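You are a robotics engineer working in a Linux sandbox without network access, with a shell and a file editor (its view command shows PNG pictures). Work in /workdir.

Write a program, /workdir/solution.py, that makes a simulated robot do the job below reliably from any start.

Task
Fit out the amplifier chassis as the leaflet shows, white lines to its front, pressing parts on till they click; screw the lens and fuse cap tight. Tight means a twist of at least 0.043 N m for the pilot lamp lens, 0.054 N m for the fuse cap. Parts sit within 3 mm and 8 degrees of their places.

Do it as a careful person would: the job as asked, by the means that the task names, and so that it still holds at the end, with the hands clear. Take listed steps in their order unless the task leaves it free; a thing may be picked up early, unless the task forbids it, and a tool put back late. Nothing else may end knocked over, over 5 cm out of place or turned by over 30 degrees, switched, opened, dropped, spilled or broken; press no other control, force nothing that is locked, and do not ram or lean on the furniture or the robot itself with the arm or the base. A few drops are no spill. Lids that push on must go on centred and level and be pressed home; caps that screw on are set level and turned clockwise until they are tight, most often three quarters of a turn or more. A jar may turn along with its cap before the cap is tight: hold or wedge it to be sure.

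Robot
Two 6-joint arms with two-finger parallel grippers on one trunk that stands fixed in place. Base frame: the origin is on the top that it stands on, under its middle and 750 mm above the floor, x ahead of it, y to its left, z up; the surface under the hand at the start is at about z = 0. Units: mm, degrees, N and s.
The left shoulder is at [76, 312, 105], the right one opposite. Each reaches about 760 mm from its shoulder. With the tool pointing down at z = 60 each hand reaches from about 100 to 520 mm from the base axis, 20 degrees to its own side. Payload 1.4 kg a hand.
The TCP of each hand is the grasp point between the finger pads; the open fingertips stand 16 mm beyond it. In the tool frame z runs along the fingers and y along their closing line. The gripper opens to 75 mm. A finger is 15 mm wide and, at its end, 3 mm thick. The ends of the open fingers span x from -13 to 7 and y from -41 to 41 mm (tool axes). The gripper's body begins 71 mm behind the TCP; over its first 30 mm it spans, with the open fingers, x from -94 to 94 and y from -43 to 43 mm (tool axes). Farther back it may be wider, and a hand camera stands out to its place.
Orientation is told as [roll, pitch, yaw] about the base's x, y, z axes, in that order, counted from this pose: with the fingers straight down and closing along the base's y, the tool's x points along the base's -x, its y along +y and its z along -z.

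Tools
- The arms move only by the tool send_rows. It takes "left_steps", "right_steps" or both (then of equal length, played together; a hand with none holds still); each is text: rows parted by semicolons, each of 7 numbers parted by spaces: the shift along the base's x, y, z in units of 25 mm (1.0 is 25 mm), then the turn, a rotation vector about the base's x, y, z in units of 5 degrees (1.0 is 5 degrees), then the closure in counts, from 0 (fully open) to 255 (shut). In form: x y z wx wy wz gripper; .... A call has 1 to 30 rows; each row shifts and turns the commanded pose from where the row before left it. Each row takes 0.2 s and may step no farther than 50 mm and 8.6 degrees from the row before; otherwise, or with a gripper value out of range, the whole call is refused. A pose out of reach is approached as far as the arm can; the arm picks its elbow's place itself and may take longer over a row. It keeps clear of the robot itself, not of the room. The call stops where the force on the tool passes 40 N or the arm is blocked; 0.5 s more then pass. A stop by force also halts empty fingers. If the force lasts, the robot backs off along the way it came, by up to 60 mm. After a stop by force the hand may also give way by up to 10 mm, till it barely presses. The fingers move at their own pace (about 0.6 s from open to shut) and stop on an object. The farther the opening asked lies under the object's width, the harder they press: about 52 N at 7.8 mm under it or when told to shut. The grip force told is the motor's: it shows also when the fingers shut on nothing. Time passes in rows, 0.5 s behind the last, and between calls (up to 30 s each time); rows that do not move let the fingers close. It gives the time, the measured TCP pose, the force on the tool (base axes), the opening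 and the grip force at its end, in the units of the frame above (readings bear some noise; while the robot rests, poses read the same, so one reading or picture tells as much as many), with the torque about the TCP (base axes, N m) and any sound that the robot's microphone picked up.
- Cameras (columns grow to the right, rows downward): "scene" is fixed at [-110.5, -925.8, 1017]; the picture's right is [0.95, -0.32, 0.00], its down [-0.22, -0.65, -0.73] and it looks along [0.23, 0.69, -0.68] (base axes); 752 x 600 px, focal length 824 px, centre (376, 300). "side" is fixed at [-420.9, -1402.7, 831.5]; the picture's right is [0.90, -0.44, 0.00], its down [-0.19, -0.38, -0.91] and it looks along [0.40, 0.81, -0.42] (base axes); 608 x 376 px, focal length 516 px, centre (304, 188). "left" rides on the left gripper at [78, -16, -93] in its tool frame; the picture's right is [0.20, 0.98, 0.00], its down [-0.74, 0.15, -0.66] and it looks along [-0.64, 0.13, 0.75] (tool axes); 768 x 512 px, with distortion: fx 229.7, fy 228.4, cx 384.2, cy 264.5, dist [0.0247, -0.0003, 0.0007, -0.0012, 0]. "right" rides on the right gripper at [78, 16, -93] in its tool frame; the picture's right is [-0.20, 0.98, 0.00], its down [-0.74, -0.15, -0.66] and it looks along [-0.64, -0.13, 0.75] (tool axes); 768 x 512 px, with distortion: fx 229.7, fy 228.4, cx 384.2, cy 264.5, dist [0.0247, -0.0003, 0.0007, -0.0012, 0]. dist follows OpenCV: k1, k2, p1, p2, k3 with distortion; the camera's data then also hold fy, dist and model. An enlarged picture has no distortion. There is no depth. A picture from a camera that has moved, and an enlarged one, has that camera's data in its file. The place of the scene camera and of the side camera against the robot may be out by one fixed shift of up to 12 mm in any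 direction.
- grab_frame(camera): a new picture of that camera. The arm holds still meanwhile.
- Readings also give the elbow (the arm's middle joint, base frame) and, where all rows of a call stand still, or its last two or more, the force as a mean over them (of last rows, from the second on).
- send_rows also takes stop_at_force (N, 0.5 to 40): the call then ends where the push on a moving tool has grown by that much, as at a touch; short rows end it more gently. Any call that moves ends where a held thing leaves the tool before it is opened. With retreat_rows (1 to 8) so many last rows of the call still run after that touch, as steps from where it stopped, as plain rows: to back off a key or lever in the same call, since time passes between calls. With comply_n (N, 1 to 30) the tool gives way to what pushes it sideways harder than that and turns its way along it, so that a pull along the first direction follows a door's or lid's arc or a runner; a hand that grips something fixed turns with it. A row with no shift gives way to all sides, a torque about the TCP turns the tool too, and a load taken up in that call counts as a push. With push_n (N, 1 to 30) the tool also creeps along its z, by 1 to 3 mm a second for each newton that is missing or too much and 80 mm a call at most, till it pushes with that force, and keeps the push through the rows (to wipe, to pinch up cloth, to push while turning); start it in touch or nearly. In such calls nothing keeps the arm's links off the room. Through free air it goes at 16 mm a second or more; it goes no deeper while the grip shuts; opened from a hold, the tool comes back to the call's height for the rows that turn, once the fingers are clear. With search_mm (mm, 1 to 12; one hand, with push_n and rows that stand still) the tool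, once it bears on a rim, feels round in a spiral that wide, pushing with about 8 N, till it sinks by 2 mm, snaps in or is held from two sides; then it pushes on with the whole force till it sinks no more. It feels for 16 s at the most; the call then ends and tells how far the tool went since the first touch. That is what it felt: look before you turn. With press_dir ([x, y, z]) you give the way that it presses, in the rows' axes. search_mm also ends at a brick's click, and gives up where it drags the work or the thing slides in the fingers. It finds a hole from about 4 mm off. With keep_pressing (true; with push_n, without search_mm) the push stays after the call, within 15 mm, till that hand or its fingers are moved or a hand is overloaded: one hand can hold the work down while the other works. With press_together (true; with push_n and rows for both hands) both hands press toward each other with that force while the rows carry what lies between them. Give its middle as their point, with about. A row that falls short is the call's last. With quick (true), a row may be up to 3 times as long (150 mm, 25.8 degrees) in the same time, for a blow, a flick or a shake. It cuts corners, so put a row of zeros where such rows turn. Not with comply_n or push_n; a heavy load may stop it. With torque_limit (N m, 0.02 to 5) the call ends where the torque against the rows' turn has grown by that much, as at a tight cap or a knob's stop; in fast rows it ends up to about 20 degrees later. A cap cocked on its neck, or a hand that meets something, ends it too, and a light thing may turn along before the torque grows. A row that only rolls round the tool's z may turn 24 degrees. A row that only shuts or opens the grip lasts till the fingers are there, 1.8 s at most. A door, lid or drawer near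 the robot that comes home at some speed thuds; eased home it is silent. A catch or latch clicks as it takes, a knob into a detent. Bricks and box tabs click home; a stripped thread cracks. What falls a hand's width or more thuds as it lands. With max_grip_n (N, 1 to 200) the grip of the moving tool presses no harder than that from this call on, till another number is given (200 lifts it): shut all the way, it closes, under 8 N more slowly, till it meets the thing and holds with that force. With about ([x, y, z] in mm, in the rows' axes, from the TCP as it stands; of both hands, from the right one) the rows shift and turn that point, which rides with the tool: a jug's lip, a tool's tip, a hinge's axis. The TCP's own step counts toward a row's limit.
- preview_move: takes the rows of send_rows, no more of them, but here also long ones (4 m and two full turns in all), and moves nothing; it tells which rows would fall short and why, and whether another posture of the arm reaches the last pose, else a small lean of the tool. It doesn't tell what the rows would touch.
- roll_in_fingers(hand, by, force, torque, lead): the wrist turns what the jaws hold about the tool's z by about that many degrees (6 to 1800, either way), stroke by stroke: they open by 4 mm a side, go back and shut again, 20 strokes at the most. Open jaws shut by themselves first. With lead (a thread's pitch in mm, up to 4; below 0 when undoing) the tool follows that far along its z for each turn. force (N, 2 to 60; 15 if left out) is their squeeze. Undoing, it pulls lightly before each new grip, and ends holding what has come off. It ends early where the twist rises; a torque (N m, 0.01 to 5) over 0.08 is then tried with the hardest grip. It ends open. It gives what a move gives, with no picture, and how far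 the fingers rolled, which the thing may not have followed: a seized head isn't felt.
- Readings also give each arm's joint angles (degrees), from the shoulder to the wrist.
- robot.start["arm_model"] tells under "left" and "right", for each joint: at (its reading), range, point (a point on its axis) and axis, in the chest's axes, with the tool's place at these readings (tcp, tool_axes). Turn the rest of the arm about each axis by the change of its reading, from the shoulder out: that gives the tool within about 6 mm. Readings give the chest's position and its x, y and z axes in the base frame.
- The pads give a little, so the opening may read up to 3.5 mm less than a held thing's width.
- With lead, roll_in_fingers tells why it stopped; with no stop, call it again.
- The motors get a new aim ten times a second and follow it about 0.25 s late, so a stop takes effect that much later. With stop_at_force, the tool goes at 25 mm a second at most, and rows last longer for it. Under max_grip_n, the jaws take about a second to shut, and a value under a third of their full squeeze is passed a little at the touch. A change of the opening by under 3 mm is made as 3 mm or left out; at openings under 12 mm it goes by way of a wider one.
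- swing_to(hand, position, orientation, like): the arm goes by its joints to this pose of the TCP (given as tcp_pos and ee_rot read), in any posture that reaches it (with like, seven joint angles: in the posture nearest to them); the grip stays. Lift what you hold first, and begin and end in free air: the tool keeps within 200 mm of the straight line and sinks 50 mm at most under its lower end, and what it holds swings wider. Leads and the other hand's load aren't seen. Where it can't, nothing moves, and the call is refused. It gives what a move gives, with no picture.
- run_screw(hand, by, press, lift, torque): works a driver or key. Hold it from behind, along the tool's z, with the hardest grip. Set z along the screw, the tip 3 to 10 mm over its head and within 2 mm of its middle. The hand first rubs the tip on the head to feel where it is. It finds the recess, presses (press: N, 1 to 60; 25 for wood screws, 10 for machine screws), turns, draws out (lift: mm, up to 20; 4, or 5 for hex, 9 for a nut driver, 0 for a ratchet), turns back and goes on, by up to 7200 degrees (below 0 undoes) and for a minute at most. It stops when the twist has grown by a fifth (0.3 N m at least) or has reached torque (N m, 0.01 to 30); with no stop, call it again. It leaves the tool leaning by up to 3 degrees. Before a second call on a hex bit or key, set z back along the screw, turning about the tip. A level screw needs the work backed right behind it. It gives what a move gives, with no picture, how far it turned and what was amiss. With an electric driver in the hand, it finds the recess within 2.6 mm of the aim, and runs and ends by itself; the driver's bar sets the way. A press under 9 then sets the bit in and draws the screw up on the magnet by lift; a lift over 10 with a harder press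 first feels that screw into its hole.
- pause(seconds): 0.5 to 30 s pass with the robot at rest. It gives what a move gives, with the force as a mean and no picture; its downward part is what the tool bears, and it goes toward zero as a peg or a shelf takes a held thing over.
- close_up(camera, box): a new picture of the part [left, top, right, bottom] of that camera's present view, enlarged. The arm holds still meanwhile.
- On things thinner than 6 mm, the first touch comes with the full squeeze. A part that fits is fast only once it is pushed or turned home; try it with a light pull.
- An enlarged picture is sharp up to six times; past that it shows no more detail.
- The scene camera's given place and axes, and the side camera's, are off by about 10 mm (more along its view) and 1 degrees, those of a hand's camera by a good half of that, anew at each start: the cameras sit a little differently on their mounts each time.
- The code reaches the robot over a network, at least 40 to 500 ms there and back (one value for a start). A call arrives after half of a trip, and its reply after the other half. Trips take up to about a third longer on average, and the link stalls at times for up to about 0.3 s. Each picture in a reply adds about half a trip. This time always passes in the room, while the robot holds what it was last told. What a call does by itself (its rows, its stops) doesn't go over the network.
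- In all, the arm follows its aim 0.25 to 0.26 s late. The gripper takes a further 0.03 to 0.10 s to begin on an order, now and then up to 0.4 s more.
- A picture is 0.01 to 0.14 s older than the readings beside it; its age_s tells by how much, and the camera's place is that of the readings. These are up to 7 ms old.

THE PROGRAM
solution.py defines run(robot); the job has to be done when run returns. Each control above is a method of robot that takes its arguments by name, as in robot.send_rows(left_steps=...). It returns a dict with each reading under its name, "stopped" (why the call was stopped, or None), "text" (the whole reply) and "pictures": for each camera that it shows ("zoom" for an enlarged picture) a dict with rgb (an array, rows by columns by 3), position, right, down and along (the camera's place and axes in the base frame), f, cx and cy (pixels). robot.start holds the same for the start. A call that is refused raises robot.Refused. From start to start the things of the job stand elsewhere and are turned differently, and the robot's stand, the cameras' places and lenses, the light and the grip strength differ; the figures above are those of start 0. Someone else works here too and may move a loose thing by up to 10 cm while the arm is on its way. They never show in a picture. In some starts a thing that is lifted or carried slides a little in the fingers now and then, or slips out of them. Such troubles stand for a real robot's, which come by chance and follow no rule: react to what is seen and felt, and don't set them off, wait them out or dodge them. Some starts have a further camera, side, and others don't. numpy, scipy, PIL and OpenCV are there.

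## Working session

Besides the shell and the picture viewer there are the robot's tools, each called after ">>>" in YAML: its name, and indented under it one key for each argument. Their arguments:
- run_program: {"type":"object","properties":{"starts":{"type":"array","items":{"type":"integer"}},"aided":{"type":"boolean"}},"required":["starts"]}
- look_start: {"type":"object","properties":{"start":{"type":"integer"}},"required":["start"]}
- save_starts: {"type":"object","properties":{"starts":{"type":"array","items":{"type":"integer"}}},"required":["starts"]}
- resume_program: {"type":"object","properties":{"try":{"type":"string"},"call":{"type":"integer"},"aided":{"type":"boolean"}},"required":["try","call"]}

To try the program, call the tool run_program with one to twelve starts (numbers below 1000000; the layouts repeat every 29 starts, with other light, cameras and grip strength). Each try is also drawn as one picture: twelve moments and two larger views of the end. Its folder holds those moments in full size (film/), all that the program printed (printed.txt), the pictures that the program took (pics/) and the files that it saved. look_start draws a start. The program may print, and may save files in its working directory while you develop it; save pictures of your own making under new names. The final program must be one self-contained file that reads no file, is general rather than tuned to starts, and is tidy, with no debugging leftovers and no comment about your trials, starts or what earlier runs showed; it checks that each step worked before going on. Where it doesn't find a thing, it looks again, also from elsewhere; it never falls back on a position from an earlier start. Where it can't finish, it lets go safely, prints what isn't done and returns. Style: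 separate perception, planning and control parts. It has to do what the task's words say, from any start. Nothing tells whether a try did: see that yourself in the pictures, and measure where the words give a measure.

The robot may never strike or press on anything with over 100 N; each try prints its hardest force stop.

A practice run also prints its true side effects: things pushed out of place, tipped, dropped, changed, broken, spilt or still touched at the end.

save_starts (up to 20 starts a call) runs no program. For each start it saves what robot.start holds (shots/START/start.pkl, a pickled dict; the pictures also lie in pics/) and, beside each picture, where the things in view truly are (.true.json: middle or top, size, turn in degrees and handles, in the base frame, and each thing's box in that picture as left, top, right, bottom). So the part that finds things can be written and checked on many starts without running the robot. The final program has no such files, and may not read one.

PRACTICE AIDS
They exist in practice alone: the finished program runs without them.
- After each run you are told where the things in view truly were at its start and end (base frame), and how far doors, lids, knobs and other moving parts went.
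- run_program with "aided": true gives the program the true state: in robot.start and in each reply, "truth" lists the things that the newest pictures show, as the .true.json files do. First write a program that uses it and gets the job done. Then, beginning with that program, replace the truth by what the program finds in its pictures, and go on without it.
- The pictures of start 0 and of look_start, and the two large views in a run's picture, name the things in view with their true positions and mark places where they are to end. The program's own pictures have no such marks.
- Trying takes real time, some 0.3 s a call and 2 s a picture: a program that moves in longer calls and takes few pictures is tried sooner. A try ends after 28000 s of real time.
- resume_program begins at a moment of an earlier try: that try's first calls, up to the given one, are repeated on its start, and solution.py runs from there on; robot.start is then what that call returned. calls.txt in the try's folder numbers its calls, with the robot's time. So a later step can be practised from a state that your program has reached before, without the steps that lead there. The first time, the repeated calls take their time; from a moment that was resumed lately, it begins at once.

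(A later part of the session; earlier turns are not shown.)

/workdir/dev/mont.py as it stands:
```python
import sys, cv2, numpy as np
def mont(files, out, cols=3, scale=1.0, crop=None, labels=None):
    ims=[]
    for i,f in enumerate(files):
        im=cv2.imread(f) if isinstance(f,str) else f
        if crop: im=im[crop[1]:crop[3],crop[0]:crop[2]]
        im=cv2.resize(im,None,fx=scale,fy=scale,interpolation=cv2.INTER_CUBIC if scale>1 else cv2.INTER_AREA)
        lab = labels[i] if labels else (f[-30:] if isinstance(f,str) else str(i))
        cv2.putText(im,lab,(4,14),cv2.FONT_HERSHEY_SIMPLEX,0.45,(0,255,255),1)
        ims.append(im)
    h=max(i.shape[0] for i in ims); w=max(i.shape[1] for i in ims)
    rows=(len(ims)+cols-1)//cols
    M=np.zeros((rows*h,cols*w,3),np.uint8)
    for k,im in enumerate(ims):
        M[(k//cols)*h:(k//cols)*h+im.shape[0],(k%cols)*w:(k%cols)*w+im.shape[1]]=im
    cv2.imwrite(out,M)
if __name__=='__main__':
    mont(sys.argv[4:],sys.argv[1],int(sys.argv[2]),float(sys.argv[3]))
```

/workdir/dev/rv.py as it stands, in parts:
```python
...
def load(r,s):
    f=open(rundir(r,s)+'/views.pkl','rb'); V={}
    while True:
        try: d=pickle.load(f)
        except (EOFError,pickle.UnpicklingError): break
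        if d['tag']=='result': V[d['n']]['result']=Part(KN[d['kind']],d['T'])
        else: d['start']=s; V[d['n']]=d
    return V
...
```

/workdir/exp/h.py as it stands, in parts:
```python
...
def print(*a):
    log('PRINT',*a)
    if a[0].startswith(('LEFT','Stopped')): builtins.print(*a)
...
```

```bash
cd /workdir; cat l.sh; cat exp/h.py; cat dev/rv.py; grep -n "leant\|blocked" runs/029_start*/log.txt | cut -c1-400
```

```text
#!/bin/sh
# ./l.sh RUN START [from] [to] [width]
grep -v "joints allow a turn" runs/$1_start$2/log.txt | grep -v "^ *[0-9]* *[0-9]*      [a-z]* .* sc[0-9]*$" | cut -c1-${5:-170} | sed -n "${3:-1},${4:-9999}p"

# ---------------------------------------------------------------- development harness
import resource, pickle, time, builtins, traceback, os
np.set_printoptions(precision=1,suppress=True,linewidth=190)
_out=open('log.txt','w'); _pk=open('views.pkl','wb')
START=int(os.getcwd().split('start')[-1]) if 'start' in os.getcwd() else 0
CYS={0:100,1:200,2:100,3:200,4:200,5:200,6:200,7:50,8:100,9:200,10:100,11:150,12:200,13:200,14:150,15:50,16:100,17:100,18:150,19:200,20:200,21:200,22:200,23:150,24:100,25:100,26:100,27:50,28:150}
NAMES={POWER:'power',RECTIFIER:'rect',CAPACITOR:'filter',PREAMP:'preamp',SHIELD:'tube sh',FUSE:'mains',LENS:'pilot',CAP:'fuse cap',BLACK_KNOB:'ampl',RED_KNOB:'ampl'}
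class H: t=0; calls=0; truth=[]; n=0; job=None; loud=False; t0=time.time()
def log(*a): builtins.print(f'{H.calls:4d} {H.t:5.0f}',*[re.sub(' +',' ',str(x)).replace('[ ','[') if isinstance(x,np.ndarray) else x for x in a],file=_out,flush=True)
def print(*a):
    log('PRINT',*a)
    if a[0].startswith(('LEFT','Stopped')): builtins.print(*a)
def usage(): r=resource.getrusage(0); return f'cpu {r.ru_utime+r.ru_stime:.0f} mem {r.ru_maxrss//1024} real {time.time()-H.t0:.0f}'
class Spy:
    def __init__(s,robot): s.robot=robot; s.start=robot.start; s.Refused=robot.Refused
    def __getattr__(s,n):
        f=getattr(s.robot,n)
        def g(**k):
            H.calls+=1
            try: r=f(**k)
            except s.Refused as e: log('   REFUSED',str(e)[:300]); raise
            H.t=r.get('t',H.t)
            if r.get('truth'): H.truth=r['truth']
            if n not in('grab_frame','close_up'):
                x=' | '.join(l for l in r['text'].split('\n') if not l.startswith(('left_','right_','chest','t:','truth')) and l.strip() and 'joints allow' not in l and not l.startswith('stops so far'))
                if x: log('   >',x[:260])
            return r
        return g
def true_of(part):
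    ts=[(vec(*t['centre'])-(259.0,CYS[START%29],0),t) for t in H.truth if t['name'].startswith(NAMES[part.kind]) and 'centre' in t]
    if not ts: return None
    p,t=min(ts,key=lambda x:norm(x[0]-part.middle)); return p,t['yaw']-90,t['tilt']
def tell(part):
    s=f"{part.kind.name[:9]} {re.sub(' +',' ',str(part.middle))} t{part.tilt:.1f}"+(f" l{heading(part.T[:3,0]):.0f}{'' if part.line_seen else '?'}" if part.kind.line else ''); t=true_of(part)
    if t and norm(t[0]-part.middle)<25: s+=f" | err {re.sub(' +',' ',str(part.middle-t[0]))} t{t[2]}"+(f" dl{wrap(heading(part.T[:3,0])-t[1]):.0f}" if part.kind.line and t[2]<30 else '')
    return s
def keep(view,tag,**more):
    d={k:v for k,v in view.__dict__.items() if k!='rgb'}; H.n+=1
    d.update(more,tag=tag,n=H.n,call=H.calls,shot=dict(view.shot.__dict__),truth=H.truth,jpg=cv2.imencode('.jpg',view.rgb[...,::-1],[cv2.IMWRITE_JPEG_QUALITY,95])[1],
             parts=[(p.kind.name,p.T.copy(),p.line_seen,p.fitted) for p in H.job.cell.parts])
    pickle.dump(d,_pk); _pk.flush(); return f'#{H.n}'
class _P(pickle.Pickler):
    def persistent_id(s,o):
        if isinstance(o,Spy): return 'robot'
        if isinstance(o,Kind): return 'kind:'+o.name
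        if isinstance(o,Ground): return 'ground'
        if isinstance(o,type) and globals().get(o.__name__) is o and o.__module__==Spy.__module__: return o.__name__
class _U(pickle.Unpickler):
    def persistent_load(s,n):
        if n.startswith('kind:'): return next(k for k in KINDS if k.name==n[5:])
        return s.spy if n=='robot' else Ground() if n=='ground' else globals()[n]
def checkpoint(): _P(open(f'ck_{H.calls}.pkl','wb')).dump((H.calls,H.job))
def restore(robot,path):
    u=_U(open(path,'rb')); u.spy=Spy(robot); H.calls,H.job=u.load(); return H.job
def hook(owner,name):
    def deco(f):
        old=owner[name] if isinstance(owner,dict) else getattr(owner,name)
        def new(*a,**k): return f(old,*a,**k)
        owner.__setitem__(name,new) if isinstance(owner,dict) else setattr(owner,name,new)
    return deco
def st(arm):
    r=arm.reply; T=arm.tool; A=arm.aimed
    s=f"F{vec(*r[arm.name+'_force'])} Mz{r[arm.name+'_moment'][2]:.2f} gap{arm.gap:.1f} g{r[arm.name+'_gripper_force']:.0f} aim{A[:3,3]-T[:3,3]}"
    return re.sub(' +',' ',(f"foot{arm.part.T[:3,3]} t{arm.part.tilt:.1f} " if arm.part else f"tcp{T[:3,3]} ")+s).replace('[ ','[')
G=globals()
@hook(Cell,'scan_of')
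def _(old,cell,arm,whole,view,target,without=None):
    s=old(cell,arm,whole,view,target,without); s.tag=keep(view,'scan',arm=arm.name,target=target,placed=whole.placed,without=next((i for i,p in enumerate(cell.parts) if p is without),None))
    s.tag+=('' if whole.placed else ' unplaced')+f' cam{norm(whole.eye-arm.model.camera(whole.shot)[:3,3]):.1f}'; return s
@hook(Cell,'overview')
def _(old,cell,arm):
    T=arm.tool; v=old(cell,arm); d=arm.tool[:3,3]-T[:3,3]
    if norm(d)>1.5 and not cell.unseen[arm.name]: log('   model moved',d)
    return v
@hook(G,'find_again')
def _(old,part,scan,ground,others):
    m=part.middle; r=old(part,scan,ground,others); log('  again',scan.tag,r,f'moved {norm(part.middle-m):.1f} like {likeness(part,[scan]):.2f}',tell(part)); pickle.dump(dict(tag='result',n=H.n,kind=part.kind.name,T=part.T),_pk); return r
@hook(G,'find_in_hand')
def _(old,part,tool,scan):
    m=part.middle; r=old(part,tool,scan); log('  inhand',scan.tag,'SLID' if r else '','by',part.middle-m,f'like {likeness(part,[scan]):.2f}',tell(part)); pickle.dump(dict(tag='result',n=H.n,kind=part.kind.name,T=part.T),_pk); return r
@hook(G,'find_in_place')
def _(old,part,scans):
    r=old(part,scans); log('  inplace',scans[0].tag,r,f'like {likeness(part,scans):.2f}',tell(part)); pickle.dump(dict(tag='result',n=H.n,kind=part.kind.name,T=part.T),_pk); return r
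@hook(Cell,'survey')
def _(old,cell,arm):
    n=len(cell.parts); old(cell,arm); log('SURVEY',arm.name,arm.model.x[:6],'leaflet',None if cell.leaflet is None else vec(*cell.leaflet[:2,3],heading(cell.leaflet[:3,0])),'missing',{k.name:c for k,c in cell.missing().items() if c and (k in LAID_OUT[arm.name] or k is FUSE)},usage())
    for p in cell.parts[n:]: log('    ',tell(p),f'sc{p.score:.0f}')
@hook(Cell,'search')
def _(old,cell,kind,near,*a,**k):
    log(' SEARCH',kind.name,near); before=list(cell.parts); r=old(cell,kind,near,*a,**k); log(' searched',r,[tell(p) for p in cell.parts if p not in before]); return r
@hook(Job,'fill')
def _(old,job,seat):
    checkpoint(); log('SEAT',seat.name,seat.kind.name,usage()); old(job,seat)
@hook(Job,'take')
def _(old,job,m,tool): old(job,m,tool); log('  taken',st(m.arm))
@hook(Job,'roll')
def _(old,job,m,tool):
    H.loud=True
    try: old(job,m,tool)
    finally: H.loud=False
@hook(Job,'approach')
def _(old,job,m):
    tool=m.part.T@m.grip; log(' TAKE',m.arm.name,'SEAT' if m.seated else 'park' if m.stroke is None else 'ROLL',f"c{m.cost:.1f}",m.part.middle,f"t{m.part.tilt:.0f} lean{angle_between(m.grip[:3,2],-EZ):.0f} h{m.grip[2,3]:.0f} gap{m.gap:.0f} tool{angle_between(tool[:3,2],-EZ):.0f}>{angle_between((m.place@m.grip)[:3,2],-EZ):.0f} to",m.place[:3,3],f't{angle_between(m.place[:3,2],EZ):.0f}')
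    r=old(job,m)
    if r is None: log('  replan')
    return r
@hook(Arm,'grip')
def _(old,arm,part,force):
    T=arm.tool; old(arm,part,force); log('  grip moved',arm.tool[:3,3]-T[:3,3],st(arm))
@hook(Arm,'release')
def _(old,arm,gap,gently=False):
    T=arm.tool; s=st(arm); old(arm,gap,gently); log('  release',s,'moved',arm.tool[:3,3]-T[:3,3])
@hook(Arm,'press')
def _(old,arm,q,force): r=old(arm,q,force); log('  press',force,st(arm),'CLICK' if arm.clicked else ''); return r
@hook(Arm,'close_in')
def _(old,arm,T,*a):
    n=H.calls; r=old(arm,T,*a); d=(inv(T)@arm.tool)[:3,3]
    if not r or norm(d)>1.5: log('    close_in',r,H.calls-n,d,st(arm))
    return r
@hook(Cell,'get_clear')
def _(old,cell,arm):
    T=arm.tool; old(cell,arm); log('   get_clear',arm.name,arm.tool[:3,3]-T[:3,3])
@hook(Arm,'twist')
def _(old,arm,poses,torque):
    T=arm.tool; r=old(arm,poses,torque); log('  twist',f'{len(poses)*6} got {-heading((arm.tool@inv(T))[:3,0])%360:.0f}',r,st(arm)); return r
@hook(Arm,'glide')
def _(old,arm,*poses,**k):
    old(arm,*poses,**k)
    if H.loud: log('    glide',len(poses),st(arm))
@hook(Arm,'settle')
def _(old,arm,T,*a):
    d=pose_gap(arm.tool,T); n=H.calls; loud,H.loud=H.loud,False; old(arm,T,*a); H.loud=loud; e=pose_gap(arm.tool,T)
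    if max(e)>1.2 or H.loud: log(f'    settle {d[0]:.1f}/{d[1]:.1f} > {e[0]:.1f}/{e[1]:.1f} in {H.calls-n}')
@hook(Arm,'rub')
def _(old,arm,poses,force): old(arm,poses,force); log('    rub',force,st(arm))
for _n in('slip_past','touch_down','is_stuck','is_caught'):
    @hook(Job,_n)
    def _(old,job,*a,_n=_n):
        loud,H.loud=H.loud,True
        try: r=old(job,*a)
        finally: H.loud=loud
        log('  '+_n,r); return r
@hook(Job,'sweep')
def _(old,*a): r=old(*a); log('  sweep',r); return r
@hook(Cell,'travel')
def _(old,cell,arm,goal,gap=None):
    t=H.t; old(cell,arm,goal,gap); d=pose_gap(arm.tool,arm.model.tool(goal))
    if d[0]>5 or H.t-t>14: log(f'   travel off {d[0]:.1f}/{d[1]:.1f} {H.t-t:.0f}s',arm.q,goal)
SUBSETS=None
def run(robot):
    cv2.setNumThreads(1); job=H.job=Job(Spy(robot))
    try:
        if SUBSETS: job.seats=[job.seats[i] for i in SUBSETS[START//29%len(SUBSETS)]]
        try: job.run()
        except (Setback,GiveUp) as reason: print(f"Stopped: {reason}.")
        job.finish(); print('LEFT',[s.name for s in job.seats],usage())
    except Exception: log(traceback.format_exc()); builtins.print('EXC')
exec(open('/workdir/dev/lib.py').read())
KN={k.name:k for k in KINDS}
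def rundir(r,s): return f'/workdir/runs/{r:03d}_start{s}'
@functools.lru_cache(maxsize=2)
def load(r,s):
    f=open(rundir(r,s)+'/views.pkl','rb'); V={}
    while True:
        try: d=pickle.load(f)
        except (EOFError,pickle.UnpicklingError): break
        if d['tag']=='result': V[d['n']]['result']=Part(KN[d['kind']],d['T'])
        else: d['start']=s; V[d['n']]=d
    return V
def parts_of(d):
    P=[]
    for n,T,l,f in d['parts']:
        p=Part(KN[n],T); p.line_seen,p.fitted=l,f; P.append(p)
    return P
def scan_from(d,without='same'):
    v=thaw(d); P=parts_of(d); w=d['without'] if without=='same' else without
    fy=300*(1 if d['arm']=='left' else -1)-CY[d['start']%29]
    room=Room(floors()+fixtures()+furniture()+[leaflet_solid(leaflet_pose(150,20,0)),block((-251,-147,fy-118,fy+118),35),post(vec(-199,fy,130),58)]+[so for i,p in enumerate(P) if i!=w and not (callable(w) and w(p)) for so in p.solids()])
    return Scan(v,room,norm(v.eye-d['target']))
def truths(d): return [dict(t,p=vec(*t['centre'])-(259.0,CY[d['start']%29],0)) for t in d['truth'] if 'centre' in t]
def label(im,s,c=(0,255,255)): cv2.putText(im,str(s),(2,12),0,0.42,c); return im
def sheet(ims,cols,path):
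    h,w=ims[0].shape[:2]; ims=[cv2.resize(i,(w,h)) for i in ims]; ims+= [np.zeros_like(ims[0])]*(-len(ims)%cols)
    cv2.imwrite(path,np.vstack([np.hstack(ims[i:i+cols]) for i in range(0,len(ims),cols)]))
R27=[147,148,149,152,153,155,156,157,159,163,164,165]
runs/029_start189/log.txt:89: 189   256    > the left forearm leant on something, up to 15 N | stopped in row 5 (left hand): the arm was blocked; the commanded pose is now the measured one
runs/029_start189/log.txt:90: 189   256 PRINT rectifier: the left arm was stopped: stopped in row 5 (left hand): the arm was blocked; the commanded pose is now the measured one
runs/029_start189/log.txt:253: 440   661    > the right forearm leant on something, up to 8 N
runs/029_start189/log.txt:254: 441   662    > the right forearm leant on something, up to 11 N
runs/029_start189/log.txt:257: 442   663    > the right forearm leant on something, up to 9 N
runs/029_start189/log.txt:259: 443   666    > the right forearm leant on something, up to 8 N
runs/029_start191/log.txt:34: 105   182    > the left forearm leant on something, up to 7 N
runs/029_start191/log.txt:35: 106   183    > the left forearm leant on something, up to 9 N
```

```bash
cd /workdir; cat src/f_paths.py; cat src/a3_parts.py
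```

```text
# ======================================================================================
# Planning: the arm's shape, clear paths and places to look from
# ======================================================================================

OPEN = 75.0


def finger_edge(z):
    """The x of a finger's sloping edge; its straight edge is at x = 7 and its tip at z = 16."""
    return np.interp(z, (-50, -40, -20, 0, 8, 16), (-95, -68, -44, -24, -13, -8))


@functools.lru_cache(maxsize=None)
def hand_balls(gap, side):
    """Balls (x, y, z, radius in the tool frame) that fill the fingers, the gripper and its camera."""
    balls = []
    for z in (15.5, 10, 4, -3, -11, -20, -30, -41, -53):
        r = np.interp(z, (-55, -30, -10, 0, 7, 16), (22, 13, 8, 5.5, 4.4, 3)) / 2
        far = finger_edge(z)
        for x in np.linspace(7 - r, far + r, 1 + math.ceil((7 - far - 2 * r) / max(5, 1.6 * r))):
            balls += [(x, s * (gap / 2 + r), z, r) for s in (1, -1)]
    wide = max(45, gap / 2 + 25) - 12
    balls += [(x, y, -77, 12.5) for x in np.linspace(-83, -5, 5) for y in np.linspace(-wide, wide, 6)]
    balls += [(-44, 0, z, 31) for z in (-105, -130, -155, -178)]
    balls += [(-15 + 93 * t, -16 * side * t, -118, 10) for t in np.linspace(0, 1, 7)]
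    return np.array(balls + [(88, -16 * side, -103, 20)], float)


@functools.lru_cache(maxsize=None)
def hand_groups(gap, closed_gap, side):
    """The hand's balls, its closed fingertips and the wrist in groups of neighbours.

    The balls are made the larger the farther they are from the fingertips."""
    closed = hand_balls(closed_gap, side)
    balls = np.concatenate([hand_balls(gap, side), closed[closed[:, 2] > 0], [(-44, 0, -225, 42)]])
    balls[:, 3] += 0.03 * np.maximum(np.hypot(balls[:, 0], balls[:, 2] - 8) - 15, 0)
    groups = [balls]
    while len(groups) < 16:
        group = groups.pop(int(np.argmax([np.ptp(g[:, :3], axis=0).max() * len(g) ** 0.5 for g in groups])))
        along = group[:, np.ptp(group[:, :3], axis=0).argmax()]
        groups += [group[along <= along.mean()], group[along > along.mean()]]
    return np.array([np.resize(group, (max(map(len, groups)), 4)) for group in groups])


class Clearance:
    """How far an arm, with its fingers at a gap and a load (balls in the tool frame), keeps from a room."""

    LEVERS = np.radians(vec(430, 430, 380, 260, 190, 110))

    def __init__(self, model, room, gap, load=None):
        self.model, self.room = model, room
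        self.balls = hand_balls(round(gap), model.kinematics.sign_of_side)
        if load is not None:
            self.balls = np.concatenate([self.balls, load])

    def of_hand(self, T):
        return float((self.room.distances(apply(T, self.balls[:, :3])).min(1) - self.balls[:, 3]).min())

    def of_arm(self, q):
        (shoulder, elbow, wrist, root), T = self.model.chain(q)
        links = np.concatenate([np.linspace(elbow, wrist, 7), [(wrist + root) / 2]])
        clear = self.room.distances(np.concatenate([apply(T, self.balls[:, :3]), links])).min(1)
        clear -= np.concatenate([self.balls[:, 3], np.full(len(links), 38.0)])
        return float(min(clear.min(), 3.5 * self.model.kinematics.folding_margin(q), (root - shoulder) @ level(q[0]) - 45))

    def travel(self, a, b):
        """About the farthest that any point of the hand goes between two postures."""
        return norm((b - a) * self.LEVERS)


def plan_path(clearance, start, goal, margin=16.0):
    """Postures from start to goal, clear of the room between each and the next; None if none are found.

    Close to either end the path may come as near to things as that end does."""
    ends = [(q, min(clearance.of_arm(q) - 1.0, margin)) for q in (start, goal)]

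    def spare(q):
        wanted = min([margin] + [clear + 0.2 * clearance.travel(q, end) for end, clear in ends])
        return clearance.of_arm(q) - wanted

    def reach(a, b):
        """How much of the way from a to b is free."""
        length, done = clearance.travel(a, b), 0.0
        room = spare(a)
        while done < length:
            ahead = min(length, done + max(7.0, 0.8 * room))
            room = spare(a + (b - a) * ahead / length)
            if room < 0:
                return done / length
            done = ahead
        return 1.0

    if reach(start, goal) == 1.0:
        return [start, goal]
    random = np.random.default_rng(0)
    kinematics = clearance.model.kinematics
    low = np.maximum(np.minimum(start, goal) - (25, 35, 45, 50, 30, 50), kinematics.low + 5)
    high = np.minimum(np.maximum(start, goal) + (25, 12, 20, 20, 30, 50), kinematics.high - 5)
    trees = [[[start]], [[goal]]]
    ceiling = max(kinematics.forward(start)[2, 3], kinematics.forward(goal)[2, 3], 140.0) + 40
    for attempt in range(500):
        target, tips = min(random.uniform(low, high, (8, 6)), key=lambda q: max(kinematics.forward(q)[2, 3], ceiling + attempt / 2)), []
        for tree in trees[::1 if attempt % 2 else -1]:
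            branch = min(tree, key=lambda path: clearance.travel(path[-1], target))
            share = reach(branch[-1], target)
            if share == 0:
                break
            target = branch[-1] + (target - branch[-1]) * (share if share == 1 else 0.85 * share)
            tree.append(branch + [target])
            tips.append(share)
        if len(tips) == 2 and tips[1] == 1.0:
            return shorten(trees[0][-1] + trees[1][-1][-2::-1], clearance, reach, random)
    return None


def shorten(path, clearance, reach, random):
    """Drops corners of a path and draws the others in, as far as it stays clear."""
    for attempt in range(12):
        i = 1
        while i < len(path) - 1:
            before, corner, after = path[i - 1:i + 2]
            if attempt % 4 == 0 and reach(before, after) == 1.0:
                del path[i]
                continue
            middle = before + (after - before) * random.uniform(0.2, 0.8)
            drawn = corner + (middle - corner) * random.uniform(0.0, 0.7, 6)
            if reach(before, drawn) == 1.0 and reach(drawn, after) == 1.0:
                path[i] = drawn
            i += 1
    return path


def way_clear(clearance, q):
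    """Where the tool gets farthest from things by a short straight move, without first coming nearer to them."""
    model, kinematics = clearance.model, clearance.model.kinematics
    tool, start = model.tool(q), clearance.of_arm(q)
    best, merit = tool, min(start, 18.0)
    for main in (-tool[:3, 2], EZ):
        for way in [main] + [unit(main + aside * level(a)) for aside in (0.35, 1.0, 4.0) for a in range(0, 360, 45)]:
            for far in range(5, 76, 5):
                T = shifted(tool, far * way)
                posture = model.joints(T)
                if kinematics.margin(posture) < min(kinematics.margin(q), 1.0) or clearance.of_arm(posture) < min(start, 4.0) - 1.2:
                    break
                worth = min(clearance.of_arm(posture), 18.0) - far / 40 - 2 * norm(way - main)
                best, merit = max((best, merit), (T, worth), key=lambda option: option[1])
    return best


def way_out(clearance, tool, part, rise=25.0):
    """The tool's poses that lift a part it has just gripped, drawing it out sideways first if that is clearer."""
    if part.tilt < 60:
        return [shifted(tool, rise * part.axis)]

    def squeeze(aside):
        steps = [aside * share for share in (0.3, 0.6, 1)] + [aside + rise * share * EZ for share in (0.2, 0.5, 1)]
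        return sum(max(0.0, 1.5 - clearance.of_hand(shifted(tool, step))) for step in steps) + norm(aside) / 20

    aside = min([0 * EZ] + [far * level(a) + 0.5 * EZ for far in (5, 12, 25, 38, 50) for a in range(0, 360, 30)], key=squeeze)
    return [shifted(tool, aside), shifted(tool, aside + rise * EZ)]


def tool_turns(tilts, yaw_step):
    """Orientations of the tool: pointing down or leaning by these angles, at every heading."""
    leans = [rot(level(a) * tilt) for tilt in tilts for a in range(0, 360, 45 if tilt else 360)]
    return np.array([lean @ rot(EZ * yaw) @ TOOL_DOWN for lean in leans for yaw in range(0, 360, yaw_step)])


LOOKING_TURNS = tool_turns((0, 10, 20, 30, 42), 15)


def viewpoint(clearance, now, eye, target, margin=22.0, heading_wanted=None):
    """A clear posture, close to the present one, with the camera at eye and the target well in its picture."""
    model = clearance.model
    lens = vec(CAMERA_AT[0], -16 * model.kinematics.sign_of_side, CAMERA_AT[2])
    way = unit(target - eye) @ LOOKING_TURNS
    down = np.degrees(np.arctan2(-way[:, 0], way[:, 2]))
    across = np.degrees(np.arcsin(way[:, 1]))
    off_centre = np.hypot((down - 14) / 9, across / 22)
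    poses = np.array([pose(R, eye - R @ lens) for R in LOOKING_TURNS[off_centre < 1]]).reshape(-1, 4, 4)
    postures = model.rough_joints(poses)
    cost = np.linalg.norm((postures - now) * clearance.LEVERS, axis=1) + 110 * off_centre[off_centre < 1]
    if heading_wanted is not None:
        cost += 8 * np.abs(wrap(np.degrees(np.arctan2(-poses[:, 1, 0], -poses[:, 0, 0])) - heading_wanted))
    reached = model.kinematics.margin(postures) > 5
    return next((q for q in postures[reached][np.argsort(cost[reached])][:40] if clearance.of_arm(q) > margin), None)


# ======================================================================================
# The parts. Each is round about its own z, which starts at its foot; its x points to its
# white line, if it has one.
# ======================================================================================


class Kind:
    """outline: (height, radius, material) corners from the middle of the foot round to the middle of the top.

    glass: the clear bulb's ends and radius.
    line: the white line's stretches, each with two ends as (height, radius), how far from its middle
    it is white and where it no longer is, and its contrast."""

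    def __init__(self, name, count, outline, glass=None, line=()):
        self.name, self.count, self.outline, self.glass, self.line = name, count, outline, glass, line
        self.length = outline[-1][0]
        self.radius = max([r for _, r, _ in outline] + [glass[2] if glass else 0.0])
        self.droop = (self.radius - glass[2]) / (glass[1] - glass[0]) if glass else 0.0  # the slope of its axis as it lies
        self.pins = max([(0.0, 0.0)] + [(h, r) for h, r, material in outline if material == "pins"])

    def girth(self, heights):
        """The radius that fingers would meet at these heights."""
        steps = [h + 1e-3 * i for i, (h, _, _) in enumerate(self.outline)]
        radii = np.interp(heights, steps, [r for _, r, _ in self.outline], 0, 0)
        if self.glass:
            radii = np.where((heights > self.glass[0]) & (heights < self.glass[1]), self.glass[2], radii)
        return radii


def octal_tube(name, count, base, top):
    outline = [(0, 9.5, "pins"), (12, 9.5, "pins"), (12, 16, base), (32.5, 16, base), (32.5, 8.5, base),
               (36, 8.5, "anode"), (36, 13.1, "mica"), (37, 13.1, "mica"), (37, 8.5, "mica"), (top - 13.4, 8.5, "anode"),
               (top - 8, 8.5, "glass"), (top - 8, 14.2, "mirror"), (top - 4, 12, "mirror"), (top, 0, "mirror")]
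    return Kind(name, count, outline, (32.5, top - 8, 14.2), [((15, 16.2), (28, 16.2), 0.85, 3.0, 1.0)])


def knob(name, count, colour):
    outline = [(0, 3.3, "hole"), (0, 11.7, colour), (2.5, 11.7, colour), (2.5, 9.4, colour), (16.6, 9.4, colour),
               (18.6, 8.5, colour), (18.6, 0, colour)]
    return Kind(name, count, outline, line=[((19, 1), (19, 7.8), 0.62, 1.6, 0.7)])


POWER = octal_tube("power tube", 2, "black", 77)
RECTIFIER = octal_tube("rectifier", 1, "red", 87)
CAPACITOR = Kind("capacitor", 1, [(0, 9.5, "pins"), (12, 9.5, "pins"), (12, 16.2, "black"), (66, 16.2, "blue"),
                                  (66, 14.6, "blue"), (68, 14.6, "metal"), (68, 0, "metal")],
                 line=[((18, 16.3), (61, 16.3), 0.85, 3.0, 1.3), ((68.2, 4), (68.2, 12), 0.85, 3.0, 0.15)])
PREAMP = Kind("preamp tube", 3, [(0, 6, "pins"), (7.5, 6, "pins"), (11.3, 6.2, "glass"), (11.3, 9.2, "mica"), (12.3, 9.2, "mica"),
                                 (12.3, 6.2, "mica"), (43, 6.2, "anode"), (48.5, 6.2, "glass"), (48.5, 10.2, "mirror"),
                                 (52.5, 8.8, "mirror"), (54.5, 3, "mirror"), (57, 0, "mirror")], (7.5, 48.5, 10.2))
SHIELD = Kind("shield", 3, [(0, 13.1, "black"), (61.5, 13.1, "steel"), (63, 12.9, "metal"),
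                            (63, 4.5, "metal"), (63, 0, "hole")])
FUSE = Kind("fuse", 1, [(0, 3.1, "mirror"), (7, 3.1, "mirror"), (25, 3, "cream"), (32, 3.1, "mirror"), (32, 0, "mirror")])
LENS = Kind("pilot lamp lens", 1, [(0, 9.6, "mirror"), (8, 9.6, "mirror"), (8, 7.6, "metal"), (12.2, 6.4, "amber"),
                                   (15, 4, "amber"), (15, 0, "amber")])
CAP = Kind("fuse cap", 1, [(0, 7, "hole"), (0, 10.3, "black"), (23, 10.3, "black"), (25, 9.3, "black"), (25, 0, "black")])
BLACK_KNOB = knob("black knob", 3, "black")
RED_KNOB = knob("red knob", 2, "red")
KINDS = [POWER, RECTIFIER, CAPACITOR, PREAMP, SHIELD, FUSE, LENS, CAP, BLACK_KNOB, RED_KNOB]


class Part:
    """A part at a pose. line_seen: its x truly points to its white line, rather than to where that is likely."""

    def __init__(self, kind, T, score=0.0):
        self.kind, self.T, self.score = kind, T, score
        self.line_seen, self.line_hidden, self.fitted = False, False, False
        self.history = []  # the poses that it has been taken from
        self.failures = []  # each arm's name and pose that have failed to get it
        self.rolls = 0

    @property
    def axis(self):
        return self.T[:3, 2]

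    @property
    def tilt(self):
        return angle_between(self.axis, EZ)

    def at(self, height):
        return self.T[:3, 3] + height * self.axis

    @property
    def middle(self):
        return self.at(self.kind.length / 2)

    def bands(self):
        pins, radius = self.kind.pins
        return [(0.0, pins, radius)] * (pins > 0) + [(pins, self.kind.length, self.kind.radius)]

    def solids(self):
        return [rod(self.at(low), self.at(high), radius) for low, high, radius in self.bands()]

    def balls(self):
        """Balls (x, y, z, radius) that roughly fill the part."""
        balls = []
        for low, high, radius in self.bands():
            r = min(radius, (high - low) / 2)
            rim = [(radius - r) * self.T[:3, :3] @ level(a) for a in range(0, 360, 60 if r < radius else 360)]
            for z in np.linspace(low + 0.7 * r, high - 0.7 * r, math.ceil((high - low) / (1.2 * r))):
                balls += [(*(self.at(z) + out), r) for out in rim]
        return np.array(balls)


def placed(kind, middle, axis, front=EX, score=0.0):
    return Part(kind, pose(frame_on_axis(axis, front), middle - unit(axis) * kind.length / 2), score)


# ======================================================================================
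# The job, in the leaflet's order
# ======================================================================================


class Seat:
    """Where a part goes. The heights are those of the part's foot: clear of everything, on each rim
    that it has to slip past, and home. It is then pressed, screwed (by this lead a turn) or just left."""

    def __init__(self, name, kind, place, clear, rims, home, pressed=False, lead=0.0):
        self.name, self.kind, self.place = name, kind, place * (1, 1, 0)
        self.clear, self.rims, self.home, self.pressed, self.lead = clear, rims, home, pressed, lead

    def pose(self, height):
        """The part's pose at a height, with its white line to the front."""
        return pose(rot(180 * EZ), self.place + height * EZ)


def seats_in_order():
    octal = zip(("first power socket", "second power socket", "rectifier socket", "capacitor socket"),
                (POWER, POWER, RECTIFIER, CAPACITOR), OCTAL_SOCKETS)
    knobs = (RED_KNOB, BLACK_KNOB, BLACK_KNOB, BLACK_KNOB, RED_KNOB)
    return ([Seat(name, kind, place, 73, [73], 61, pressed=True) for name, kind, place in octal]
            + [Seat(f"preamp socket {i + 1}", PREAMP, p, 67.2, [67.2], 60, pressed=True) for i, p in enumerate(NOVAL_SOCKETS)]
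            + [Seat(f"preamp tube {i + 1}", SHIELD, p, 116, [112, 67.2], 59.5, pressed=True) for i, p in enumerate(NOVAL_SOCKETS)]
            + [Seat("fuse holder", FUSE, FUSE_HOLDER, 79, [79], 59),
               Seat("pilot lamp", LENS, PILOT_STUD, 68, [68], 59.5, lead=1.0),
               Seat("fuse holder", CAP, FUSE_HOLDER, 91, [79], 70.5, lead=1.5)]
            + [Seat(f"shaft {i + 1}", kind, p, 72, [72], 61, pressed=True) for i, (kind, p) in enumerate(zip(knobs, SHAFTS))])
```

```bash
cd /workdir; ./l.sh 029 189 1 400 200 | grep -n -B8 -A4 "leant" | cut -c1-210 | head -70; echo; ./l.sh 029 191 1 60 200 | grep -B5 -A4 "leant"
```

```text
63- 179   240   grip moved [0.3 -0.1 -0.4] foot[-15.6 354.9 26. ] t92.2 F[1. 0. 1.1] Mz-0.03 gap27.6 g59 aim[0.3 -0.6 -0.2]
64- 180   242   taken foot[-14.8 357.3 48.9] t91.9 F[-0.2 0.7 -0.9] Mz-0.01 gap27.6 g59 aim[1.4 2. 2.2]
65- 183   249   inhand #32 cam0.1  by [-1.6 2.6 -0.7] like 0.56 rectifier [-127.6 522.5 57.8] t1.8 l63? | err [ 1.4 1.5 -0.2] t2 dl-41
66- 184   250     glide 1 foot[-124.4 521.9 0.1] t0.1 F[-1.6 0.4 0.4] Mz-0.02 gap27.6 g58 aim[-0.8 -1.7 -0.1]
67- 185   251     glide 1 foot[-124.2 522.5 -0.1] t0.7 F[0.2 0. 1.8] Mz-0.03 gap27.6 g59 aim[0.3 -2.7 -3.8]
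68- 186   252     glide 1 foot[-123.9 522.4 0.2] t0.8 F[-1.3 1.3 0.4] Mz-0.01 gap27.6 g59 aim[-0.1 -2.7 -0.6]
69- 186   252   touch_down None
70- 188   254   release foot[-123.9 522.4 0.2] t0.8 F[-1.3 1.3 0.4] Mz-0.01 gap27.6 g59 aim[-0.1 -2.7 -0.6] moved [-0.4 0.2 0.2]
71: 189   256    > the left forearm leant on something, up to 15 N | stopped in row 5 (left hand): the arm was blocked; the commanded pose is now the measured one
72- 189   256 PRINT rectifier: the left arm was stopped: stopped in row 5 (left hand): the arm was blocked; the commanded pose is now the measured one
73- 190   257    get_clear left [-13.9 -3.2 3.1]
74- 191   258    get_clear right [-0.2 -1.5 1.5]
75- 191   258  TAKE left SEAT c6.1 [-124.4 522.6 43.7] t1 lean12 h68 gap28 tool11>12 to [51. 16. 61.] t0
--
227- 429   641    > heard: snap
228- 429   641   press 12 foot[-5.1 60.4 58.4] t0.5 F[-0.2 -1.1 12.4] Mz0.00 gap19.2 g60 aim[-11.8 7.7 -17.6] CLICK
229- 431   643   release foot[-2.9 60.8 59.7] t0.4 F[-1. 1.5 0.3] Mz-0.06 gap19.2 g59 aim[-0.2 -0.1 0.2] moved [-0.8 0.1 -1.1]
230- 434   645   inplace #62 cam0.3 True like 0.39 preamp tu [-3. 61. 88.5] t0.0 | err [0. 0. 0.5] t0
231- 434   645 SEAT preamp tube 1 shield cpu 82 mem 328 real 1656
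232- 434   645  TAKE right park c25.6 [24.8 -341.3 22.3] t90 lean57 h24 gap26 tool33>57 to [-20. -80. 59.] t0
233- 437   658    model moved [1. 1.5 -0.1]
234- 438   658   again #63 cam0.2 True moved 0.6 like 1.64 shield [ 24.5 -341.5 21.8] t90.0 | err [ 0.5 -0.5 0.8] t90
235: 440   661    > the right forearm leant on something, up to 8 N
236: 441   662    > the right forearm leant on something, up to 11 N
237- 441   662     close_in False 2 [0.6 -11.2 -5.5] tcp[36.7 -341.4 36.5] F[-0.7 1.1 1.1] Mz0.00 gap38.0 g0 aim[-9.3 -6.9 -5. ]
238- 441   662 PRINT shield: the fingers met something on their way to the shield
239: 442   663    > the right forearm leant on something, up to 9 N
240- 442   663    get_clear left [-0.2 -0. -0. ]
241: 443   666    > the right forearm leant on something, up to 8 N
242- 443   666    get_clear right [-12.4 -12.9 25.4]
243- 443   666  TAKE right park c70.7 [72.4 -414. 22.4] t90 lean57 h54 gap26 tool33>57 to [55. -425. 9.] t0
244- 445   672    model moved [1.4 -0.1 1. ]
245- 446   672   again #64 cam0.2 True moved 1.3 like 0.50 shield [ 71.4 -414.6 21.9] t90.0 | err [-0.6 -0.6 0.9] t90

  96   163     glide 5 tcp[140.5 250. 39.5] F[-1.1 -0.1 0.5] Mz0.01 gap0.0 g45 aim[0.3 1.7 1.2]
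  97   165     glide 1 tcp[139.4 249.6 50. ] F[0.7 -0.7 0.2] Mz0.03 gap0.0 g45 aim[1.3 2. 5.2]
  99   165   again #20 cam0.6 True moved 0.7 like 1.05 power tub [125.3 248.6 16. ] t92.8 l167 | err [0.3 0.6 1. ] t93
  99   165  TAKE left park c41.4 [125.3 248.6 16. ] t93 lean90 h55 gap28 tool4>0 to [-99.2 418.3 25. ] t90
 103   178   again #21 cam0.1 True moved 2.1 like 0.57 power tub [125.2 246.7 15.2] t92.8 l-179? | err [ 0.2 -1.3 0.2] t93
 105   182    > the left forearm leant on something, up to 7 N
 106   183    > the left forearm leant on something, up to 9 N
 106   183     close_in True 2 [-1.5 -0.4 0.2] tcp[125.2 262. 20.7] F[-2.6 0.4 3. ] Mz-0.01 gap44.2 g0 aim[0.3 1.5 0.1]
 107   184   grip moved [0. 0.4 0.2] foot[125.3 208.2 17.1] t92.8 F[0.1 -1.3 0.9] Mz0.02 gap27.1 g60 aim[0.3 1.1 -0. ]
 108   187   taken foot[127.7 206.5 34.9] t92.8 F[-0.4 0.3 0. ] Mz0.01 gap27.1 g60 aim[1.8 1.7 7.7]
 112   196   inhand #22 cam0.4  by [-0.9 1.2 -0.1] like 0.94 power tub [-80.7 384.9 42.7] t88.7 l34 | err [-0.7 -0.1 -0.3] t89
```

```bash
cd /workdir; cat src/a1_geometry.py | sed -n 60,210p
```

```text
def align(a, b):
    """The smallest rotation that takes direction a to direction b."""
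    axis = cross(unit(a), unit(b))
    return rot(unit(axis) * angle_between(a, b))


def pose(R=np.eye(3), p=(0.0, 0.0, 0.0)):
    T = np.eye(4)
    T[:3, :3], T[:3, 3] = R, p
    return T


def inv(T):
    return pose(T[:3, :3].T, -T[:3, :3].T @ T[:3, 3])


def apply(T, points):
    return np.asarray(points, float) @ T[:3, :3].T + T[:3, 3]


def shifted(T, shift):
    return pose(T[:3, :3], T[:3, 3] + shift)


def turned(T, rotation_vector, about):
    R = rot(rotation_vector)
    return pose(R @ T[:3, :3], about + R @ (T[:3, 3] - about))


def blend(A, B, share):
    R = rot(share * rotvec(B[:3, :3] @ A[:3, :3].T)) @ A[:3, :3]
    return pose(R, A[:3, 3] + share * (B[:3, 3] - A[:3, 3]))


def pose_gap(A, B):
    """The distance and the angle between two poses."""
    return norm(A[:3, 3] - B[:3, 3]), norm(rotvec(A[:3, :3] @ B[:3, :3].T))


def frame_on_axis(axis, front=EX):
    """A rotation whose z is the axis and whose x lies toward front."""
    z = unit(axis)
    if abs(z @ unit(front)) > 0.99:
        front = EY if abs(z[1]) < 0.9 else EZ
    y = unit(cross(z, front))
    return np.column_stack([cross(y, z), y, z])


# ======================================================================================
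# Arm kinematics. The joints are swing, shoulder, elbow, wrist pitch, wrist yaw and roll,
# all with the right arm's signs and with the wrist yaw counted from straight.
# ======================================================================================


class Kinematics:
    SHOULDER_OUT = 20.0
    UPPER_ARM = 264.0
    FOREARM = 252.24
    FOREARM_BEND = 13.76
    WRIST = 74.0
    INWARD_SWING = 86.0  # farther in, the forearm meets the mast
    HAND = vec(44.0, 0.0, 166.3)
    HAND_WEIGHT_AT = vec(-35.0, 0.0, -95.0)
    STIFFNESS = vec(80, 80, 80, 10, 10, 10)  # N m a radian

    def __init__(self, model, chest):
        self.sign = model["axis"][0][2]
        self.sign_of_side = 1 if model["point"][0][1] > 0 else -1
        self.base = vec(*model["point"][0][:2], 0.0) + vec(0.0, 0.0, chest[2])
        ends = np.array([self.from_reading([r[k] for r in model["range"]]) for k in (0, 1)])
        self.low, self.high = ends.min(0), ends.max(0)
        self.low[2] = self.FOREARM_BEND + 10
        (self.low if self.sign_of_side > 0 else self.high)[0] = -self.sign_of_side * self.INWARD_SWING

    def from_reading(self, a):
        s = self.sign
        return vec(s * a[0], a[1], a[3], a[4], s * (a[5] - 90.0), s * a[6])

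    def chain(self, q):
        """The shoulder, elbow, wrist and hand root as points, and the tool's pose."""
        out = level(q[0])
        side = vec(-out[1], out[0], 0.0)

        def way(pitch):
            return out * math.sin(math.radians(pitch)) + EZ * math.cos(math.radians(pitch))

        shoulder = self.base + self.SHOULDER_OUT * out
        elbow = shoulder + self.UPPER_ARM * way(q[1])
        wrist = elbow + self.FOREARM * way(q[1] + q[2] - self.FOREARM_BEND)
        z = way(q[1] + q[2] + q[3])
        root = wrist + self.WRIST * z
        R = np.column_stack([cross(side, z), side, z]) @ rot(EX * q[4]) @ rot(EZ * q[5])
        return np.array([shoulder, elbow, wrist, root]), pose(R, root + R @ self.HAND)

    def forward(self, q):
        return self.chain(q)[1]

    def levers(self, q, point):
        """The lever that an upward force at a point of the tool has about each joint."""
        (shoulder, elbow, wrist, root), T = self.chain(q)
        side = level(q[0] + 90.0)
        axes = np.array([EZ, side, side, side, cross(side, unit(root - wrist)), T[:3, 2]])
        arms = apply(T, point) - np.array([shoulder, shoulder, elbow, wrist, root, root])
        return arms[:, 1] * axes[:, 0] - arms[:, 0] * axes[:, 1]

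    def loads(self, q):
        """How hard the hand's weight turns each joint, as its lever in units of 100 mm."""
        return -self.levers(q, self.HAND_WEIGHT_AT) / 100.0

    def pressing(self, q, point, force):
        """The joints to aim for, so that a point of the tool that is stopped at q presses straight down."""
        return q - np.degrees(force * self.levers(q, point) / 1000.0 / self.STIFFNESS)

    def inverse(self, T):
        """The joints for one tool pose or many, whatever their limits; not a number out of reach."""
        x, y, z = np.moveaxis(T[..., :3, 3] - T[..., :3, :3] @ self.HAND - self.base, -1, 0)
        swing = np.arctan2(y, x)
        cos, sin = np.cos(swing)[..., None], np.sin(swing)[..., None]
        out, side, up = T[..., 0, :3] * cos + T[..., 1, :3] * sin, T[..., 1, :3] * cos - T[..., 0, :3] * sin, T[..., 2, :3]
        yaw = -np.arcsin(np.clip(side[..., 2], -1, 1))
        pitch = np.arctan2(out[..., 2], up[..., 2]) % (2 * math.pi)
        r = np.hypot(x, y) - self.WRIST * np.sin(pitch) - self.SHOULDER_OUT
        h = z - self.WRIST * np.cos(pitch)
        a, b = self.UPPER_ARM, self.FOREARM
        c = (r * r + h * h - a * a - b * b) / (2 * a * b)
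        bend = np.arccos(np.where(np.abs(c) > 0.99, np.nan, c))
        shoulder = np.arctan2(r, h) - np.arctan2(b * np.sin(bend), a + b * c)
        elbow = bend + math.radians(self.FOREARM_BEND)
        across = out * np.cos(pitch)[..., None] - up * np.sin(pitch)[..., None]
        roll = np.arctan2(-across[..., 1], across[..., 0])
        return np.degrees(np.stack([swing, shoulder, elbow, pitch - shoulder - elbow, yaw, roll], -1))

    def folding_margin(self, q):
        """About how much farther the arm can fold before its hand or its camera meets the upper arm."""
        _, _, elbow, pitch, yaw, roll = np.moveaxis(np.radians(q), -1, 0)
        x, y, z = self.HAND + (75, -18 * self.sign_of_side, -118)
        x, y = x * np.cos(roll) - y * np.sin(roll), x * np.sin(roll) + y * np.cos(roll)
        y, z = y * np.cos(yaw) - z * np.sin(yaw), y * np.sin(yaw) + z * np.cos(yaw)
        camera = self.FOREARM * np.exp(1j * (elbow - math.radians(self.FOREARM_BEND))) + (self.WRIST + z + 1j * x) * np.exp(1j * (elbow + pitch))
        apart = np.sqrt(np.maximum(camera.real, 0) ** 2 + camera.imag ** 2 + y * y)
        return np.minimum(190 - np.degrees(elbow + 0.72 * pitch), (apart - 62) / 3.5)

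    def margin(self, q):
        """How far the joints stay from their limits."""
        return np.nan_to_num(np.minimum(np.minimum(q - self.low, self.high - q).min(-1), self.folding_margin(q)), nan=-99.0)


def pose_from_reading(position, roll_pitch_yaw):
    R = Rotation.from_euler("xyz", roll_pitch_yaw, degrees=True).as_matrix()
    return pose(R @ TOOL_DOWN, position)
```

```bash
cd /workdir; cat dev/lib.py | head -60; ls runs/029_start189 | head -20; sed -n '186,191p;438,443p' runs/029_start189/calls.txt | cut -c1-300; cat > dev/t70.py <<'E'
exec(open('/workdir/dev/rv.py').read())
for s,n in((189,32),(189,63),(191,21)):
    d=load(29,s)[n]; print(s,n,d['shot']['q'],d['tool'][:3,3],d['tool'][:3,:3].round(2).tolist())
E
python dev/t70.py; grep SURVEY runs/029_start191/log.txt runs/029_start189/log.txt
```

```text
import pickle,sys,glob,json,os,time
for _f in sorted(glob.glob('/workdir/src/*.py')): exec(compile(open(_f).read(),_f,'exec'))
sys.path.insert(0,'/workdir/dev')
from mont import mont
np.set_printoptions(precision=2,suppress=True,linewidth=170)
def loadlog(d):
    L=pickle.load(open(d+'/log.pkl','rb'))
    return L
def getview(d,i,L=None):
    L=L or loadlog(d); p=dict(L[i]); p['rgb']=cv2.imread(f'{d}/p{i:03d}.jpg')[...,::-1]; v=View(p); v.meta=L[i]; return v
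def picview(d,name):
    p=json.load(open(f'{d}/pics/{name}.json')); p['rgb']=cv2.imread(f'{d}/pics/{name}.png')[...,::-1]; return View(p)
def rectify(v,z,x0,x1,y0,y1,s=2,grid=50):
    X,Y=np.meshgrid(np.arange(x1,x0,-1/s),np.arange(y1,y0,-1/s),indexing='ij')
    px=v.project(np.stack([X,Y,np.full_like(X,z)],-1)); im=v.sample(px,v.rgb); im[~v.inside(px,0)]=0
    im=np.ascontiguousarray(im[...,::-1]).astype(np.uint8)
    if grid:
        for x in range(-1000,1000,grid):
            if x0<x<x1: r=int((x1-x)*s); im[r,::4]=(0,255,255); cv2.putText(im,str(x),(0,r-2),0,0.35,(0,255,255))
            if y0<x<y1: c=int((y1-x)*s); im[::4,c]=(0,255,255); cv2.putText(im,str(x),(c+1,im.shape[0]-3),0,0.35,(0,255,255))
    return im
def bgr(v): return np.ascontiguousarray(v.rgb[...,::-1]).astype(np.uint8)
def dots(im,px,c=(0,255,0),s=1):
    for p in np.asarray(px).reshape(-1,2):
        if np.all(np.abs(p)<5000): cv2.circle(im,(int((p[0]*s-0.5)*8),int((p[1]*s-0.5)*8)),6,c,-1,cv2.LINE_AA,3)
def thaw(d):
    v=View.__new__(View); v.__dict__.update({k:x for k,x in d.items() if k!='jpg'})
    v.rgb=cv2.imdecode(d['jpg'],1)[...,::-1].copy()
    s=Shot.__new__(Shot); s.__dict__.update(d['shot']); v.shot=s; return v
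def data(d):
    return pickle.load(open(d+'/data.pkl','rb'))
def views(d,tag=None,arm=None):
    return [thaw(v) for v in data(d)['views'] if (tag is None or v['tag']==tag) and (arm is None or v.get('arm')==arm)]
SURVEY={int(os.path.dirname(f).split('start')[1]):os.path.dirname(f) for f in sorted(glob.glob('/workdir/runs/01[0-2]_start*/data.pkl'))}
CY={0:100,1:200,2:100,3:200,4:200,5:200,6:200,7:50,8:100,9:200,10:100,11:150,12:200,13:200,14:150,15:50,16:100,17:100,18:150,19:200,20:200,21:200,22:200,23:150,24:100,25:100,26:100,27:50,28:150}
def truth(s):
    out={}
    T=list(data(SURVEY[s])['truth']) if s in SURVEY else []
    for f in glob.glob(f'/workdir/shots/{s}/pics/*.true.json'): T+=json.load(open(f))['things']
    for t in T:
        if 'centre' in t: out[(t['name'],tuple(t['centre']))]=dict(t,p=vec(*t['centre'])-(259.0,CY[s],0))
    return list(out.values())
def gain(im,g=None):
    g=g or 200/np.percentile(im,95); return np.clip(im*g,0,255).astype(np.uint8)
def draw_solids(im,v,solids,c=(0,255,0),s=1):
    import itertools
    for so in solids:
        h=so.half
        if so.round:
            a=np.linspace(0,2*np.pi,24); L=[np.stack([h[0]*np.cos(a),h[0]*np.sin(a),0*a+z],1) for z in(-h[2],h[2])]
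        else:
            C=[vec(*k)*h for k in itertools.product((-1,1),repeat=3)]; L=[np.linspace(a,b,30) for a in C for b in C if (a!=b).sum()==1 and (a<=b).all()]
        for l in L:
            P=apply(so.T,l); P[:,2]=np.maximum(P[:,2],0); ok=((P-v.eye)@v.T[:3,2]>0.35*np.linalg.norm(P-v.eye,axis=1)); px=v.project(P)[ok]*s-0.5
            if len(px)>1: cv2.polylines(im,[np.clip(px*8,-1e5,1e5).astype(np.int32)],False,c,1,cv2.LINE_AA,3)
    return im
cv2.setNumThreads(1)
KINDS=[POWER,RECTIFIER,CAPACITOR,PREAMP,SHIELD,FUSE,LENS,CAP,BLACK_KNOB,RED_KNOB]
NAMES={POWER:'power',RECTIFIER:'rect',CAPACITOR:'filter',PREAMP:'preamp',SHIELD:'tube sh',FUSE:'mains',LENS:'pilot',CAP:'fuse cap',BLACK_KNOB:'ampl',RED_KNOB:'ampl'}
def survey_scans(s,arm,idx):
calls.txt
ck_1020.pkl
ck_1068.pkl
ck_1091.pkl
ck_1117.pkl
ck_171.pkl
ck_222.pkl
ck_298.pkl
ck_322.pkl
ck_380.pkl
ck_434.pkl
ck_505.pkl
ck_570.pkl
ck_737.pkl
ck_759.pkl
ck_79.pkl
ck_896.pkl
ck_957.pkl
ck_99.pkl
film
186 252.0 s send_rows
187 252.9 s send_rows
188 253.9 s send_rows
189 255.5 s send_rows
190 257.2 s send_rows
191 258.5 s send_rows
438 658.5 s close_up
439 659.5 s send_rows
440 661.0 s send_rows
441 662.0 s send_rows
442 663.3 s send_rows
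443 665.6 s send_rows
runs/029_start191/log.txt:  43    76 SURVEY left [-0.1 0.3 -0.1 -1.9 -0.6 0.6] leaflet [178.6 5.3 4.5] missing {} cpu 24 mem 312 real 190
runs/029_start191/log.txt:  79   135 SURVEY right [-0. 0. -0. -4.6 -0.8 -2.4] leaflet [178.6 5.3 4.5] missing {'fuse cap': 1} cpu 36 mem 312 real 292
runs/029_start189/log.txt:  43    60 SURVEY left [-0.3 0.2 0.3 1.2 -2.3 -0.6] leaflet [198.6 21.5 0.5] missing {} cpu 24 mem 328 real 130
runs/029_start189/log.txt:  79   103 SURVEY right [-0. 0.6 0.4 -3.5 -1.2 1.2] leaflet [198.6 21.5 0.5] missing {} cpu 36 mem 328 real 218Traceback (most recent call last):
  File "/workdir/dev/t70.py", line 3, in <module>
    d=load(29,s)[n]; print(s,n,d['shot']['q'],d['tool'][:3,3],d['tool'][:3,:3].round(2).tolist())
                               ~~~~~~~~~^^^^^
KeyError: 'q'
```

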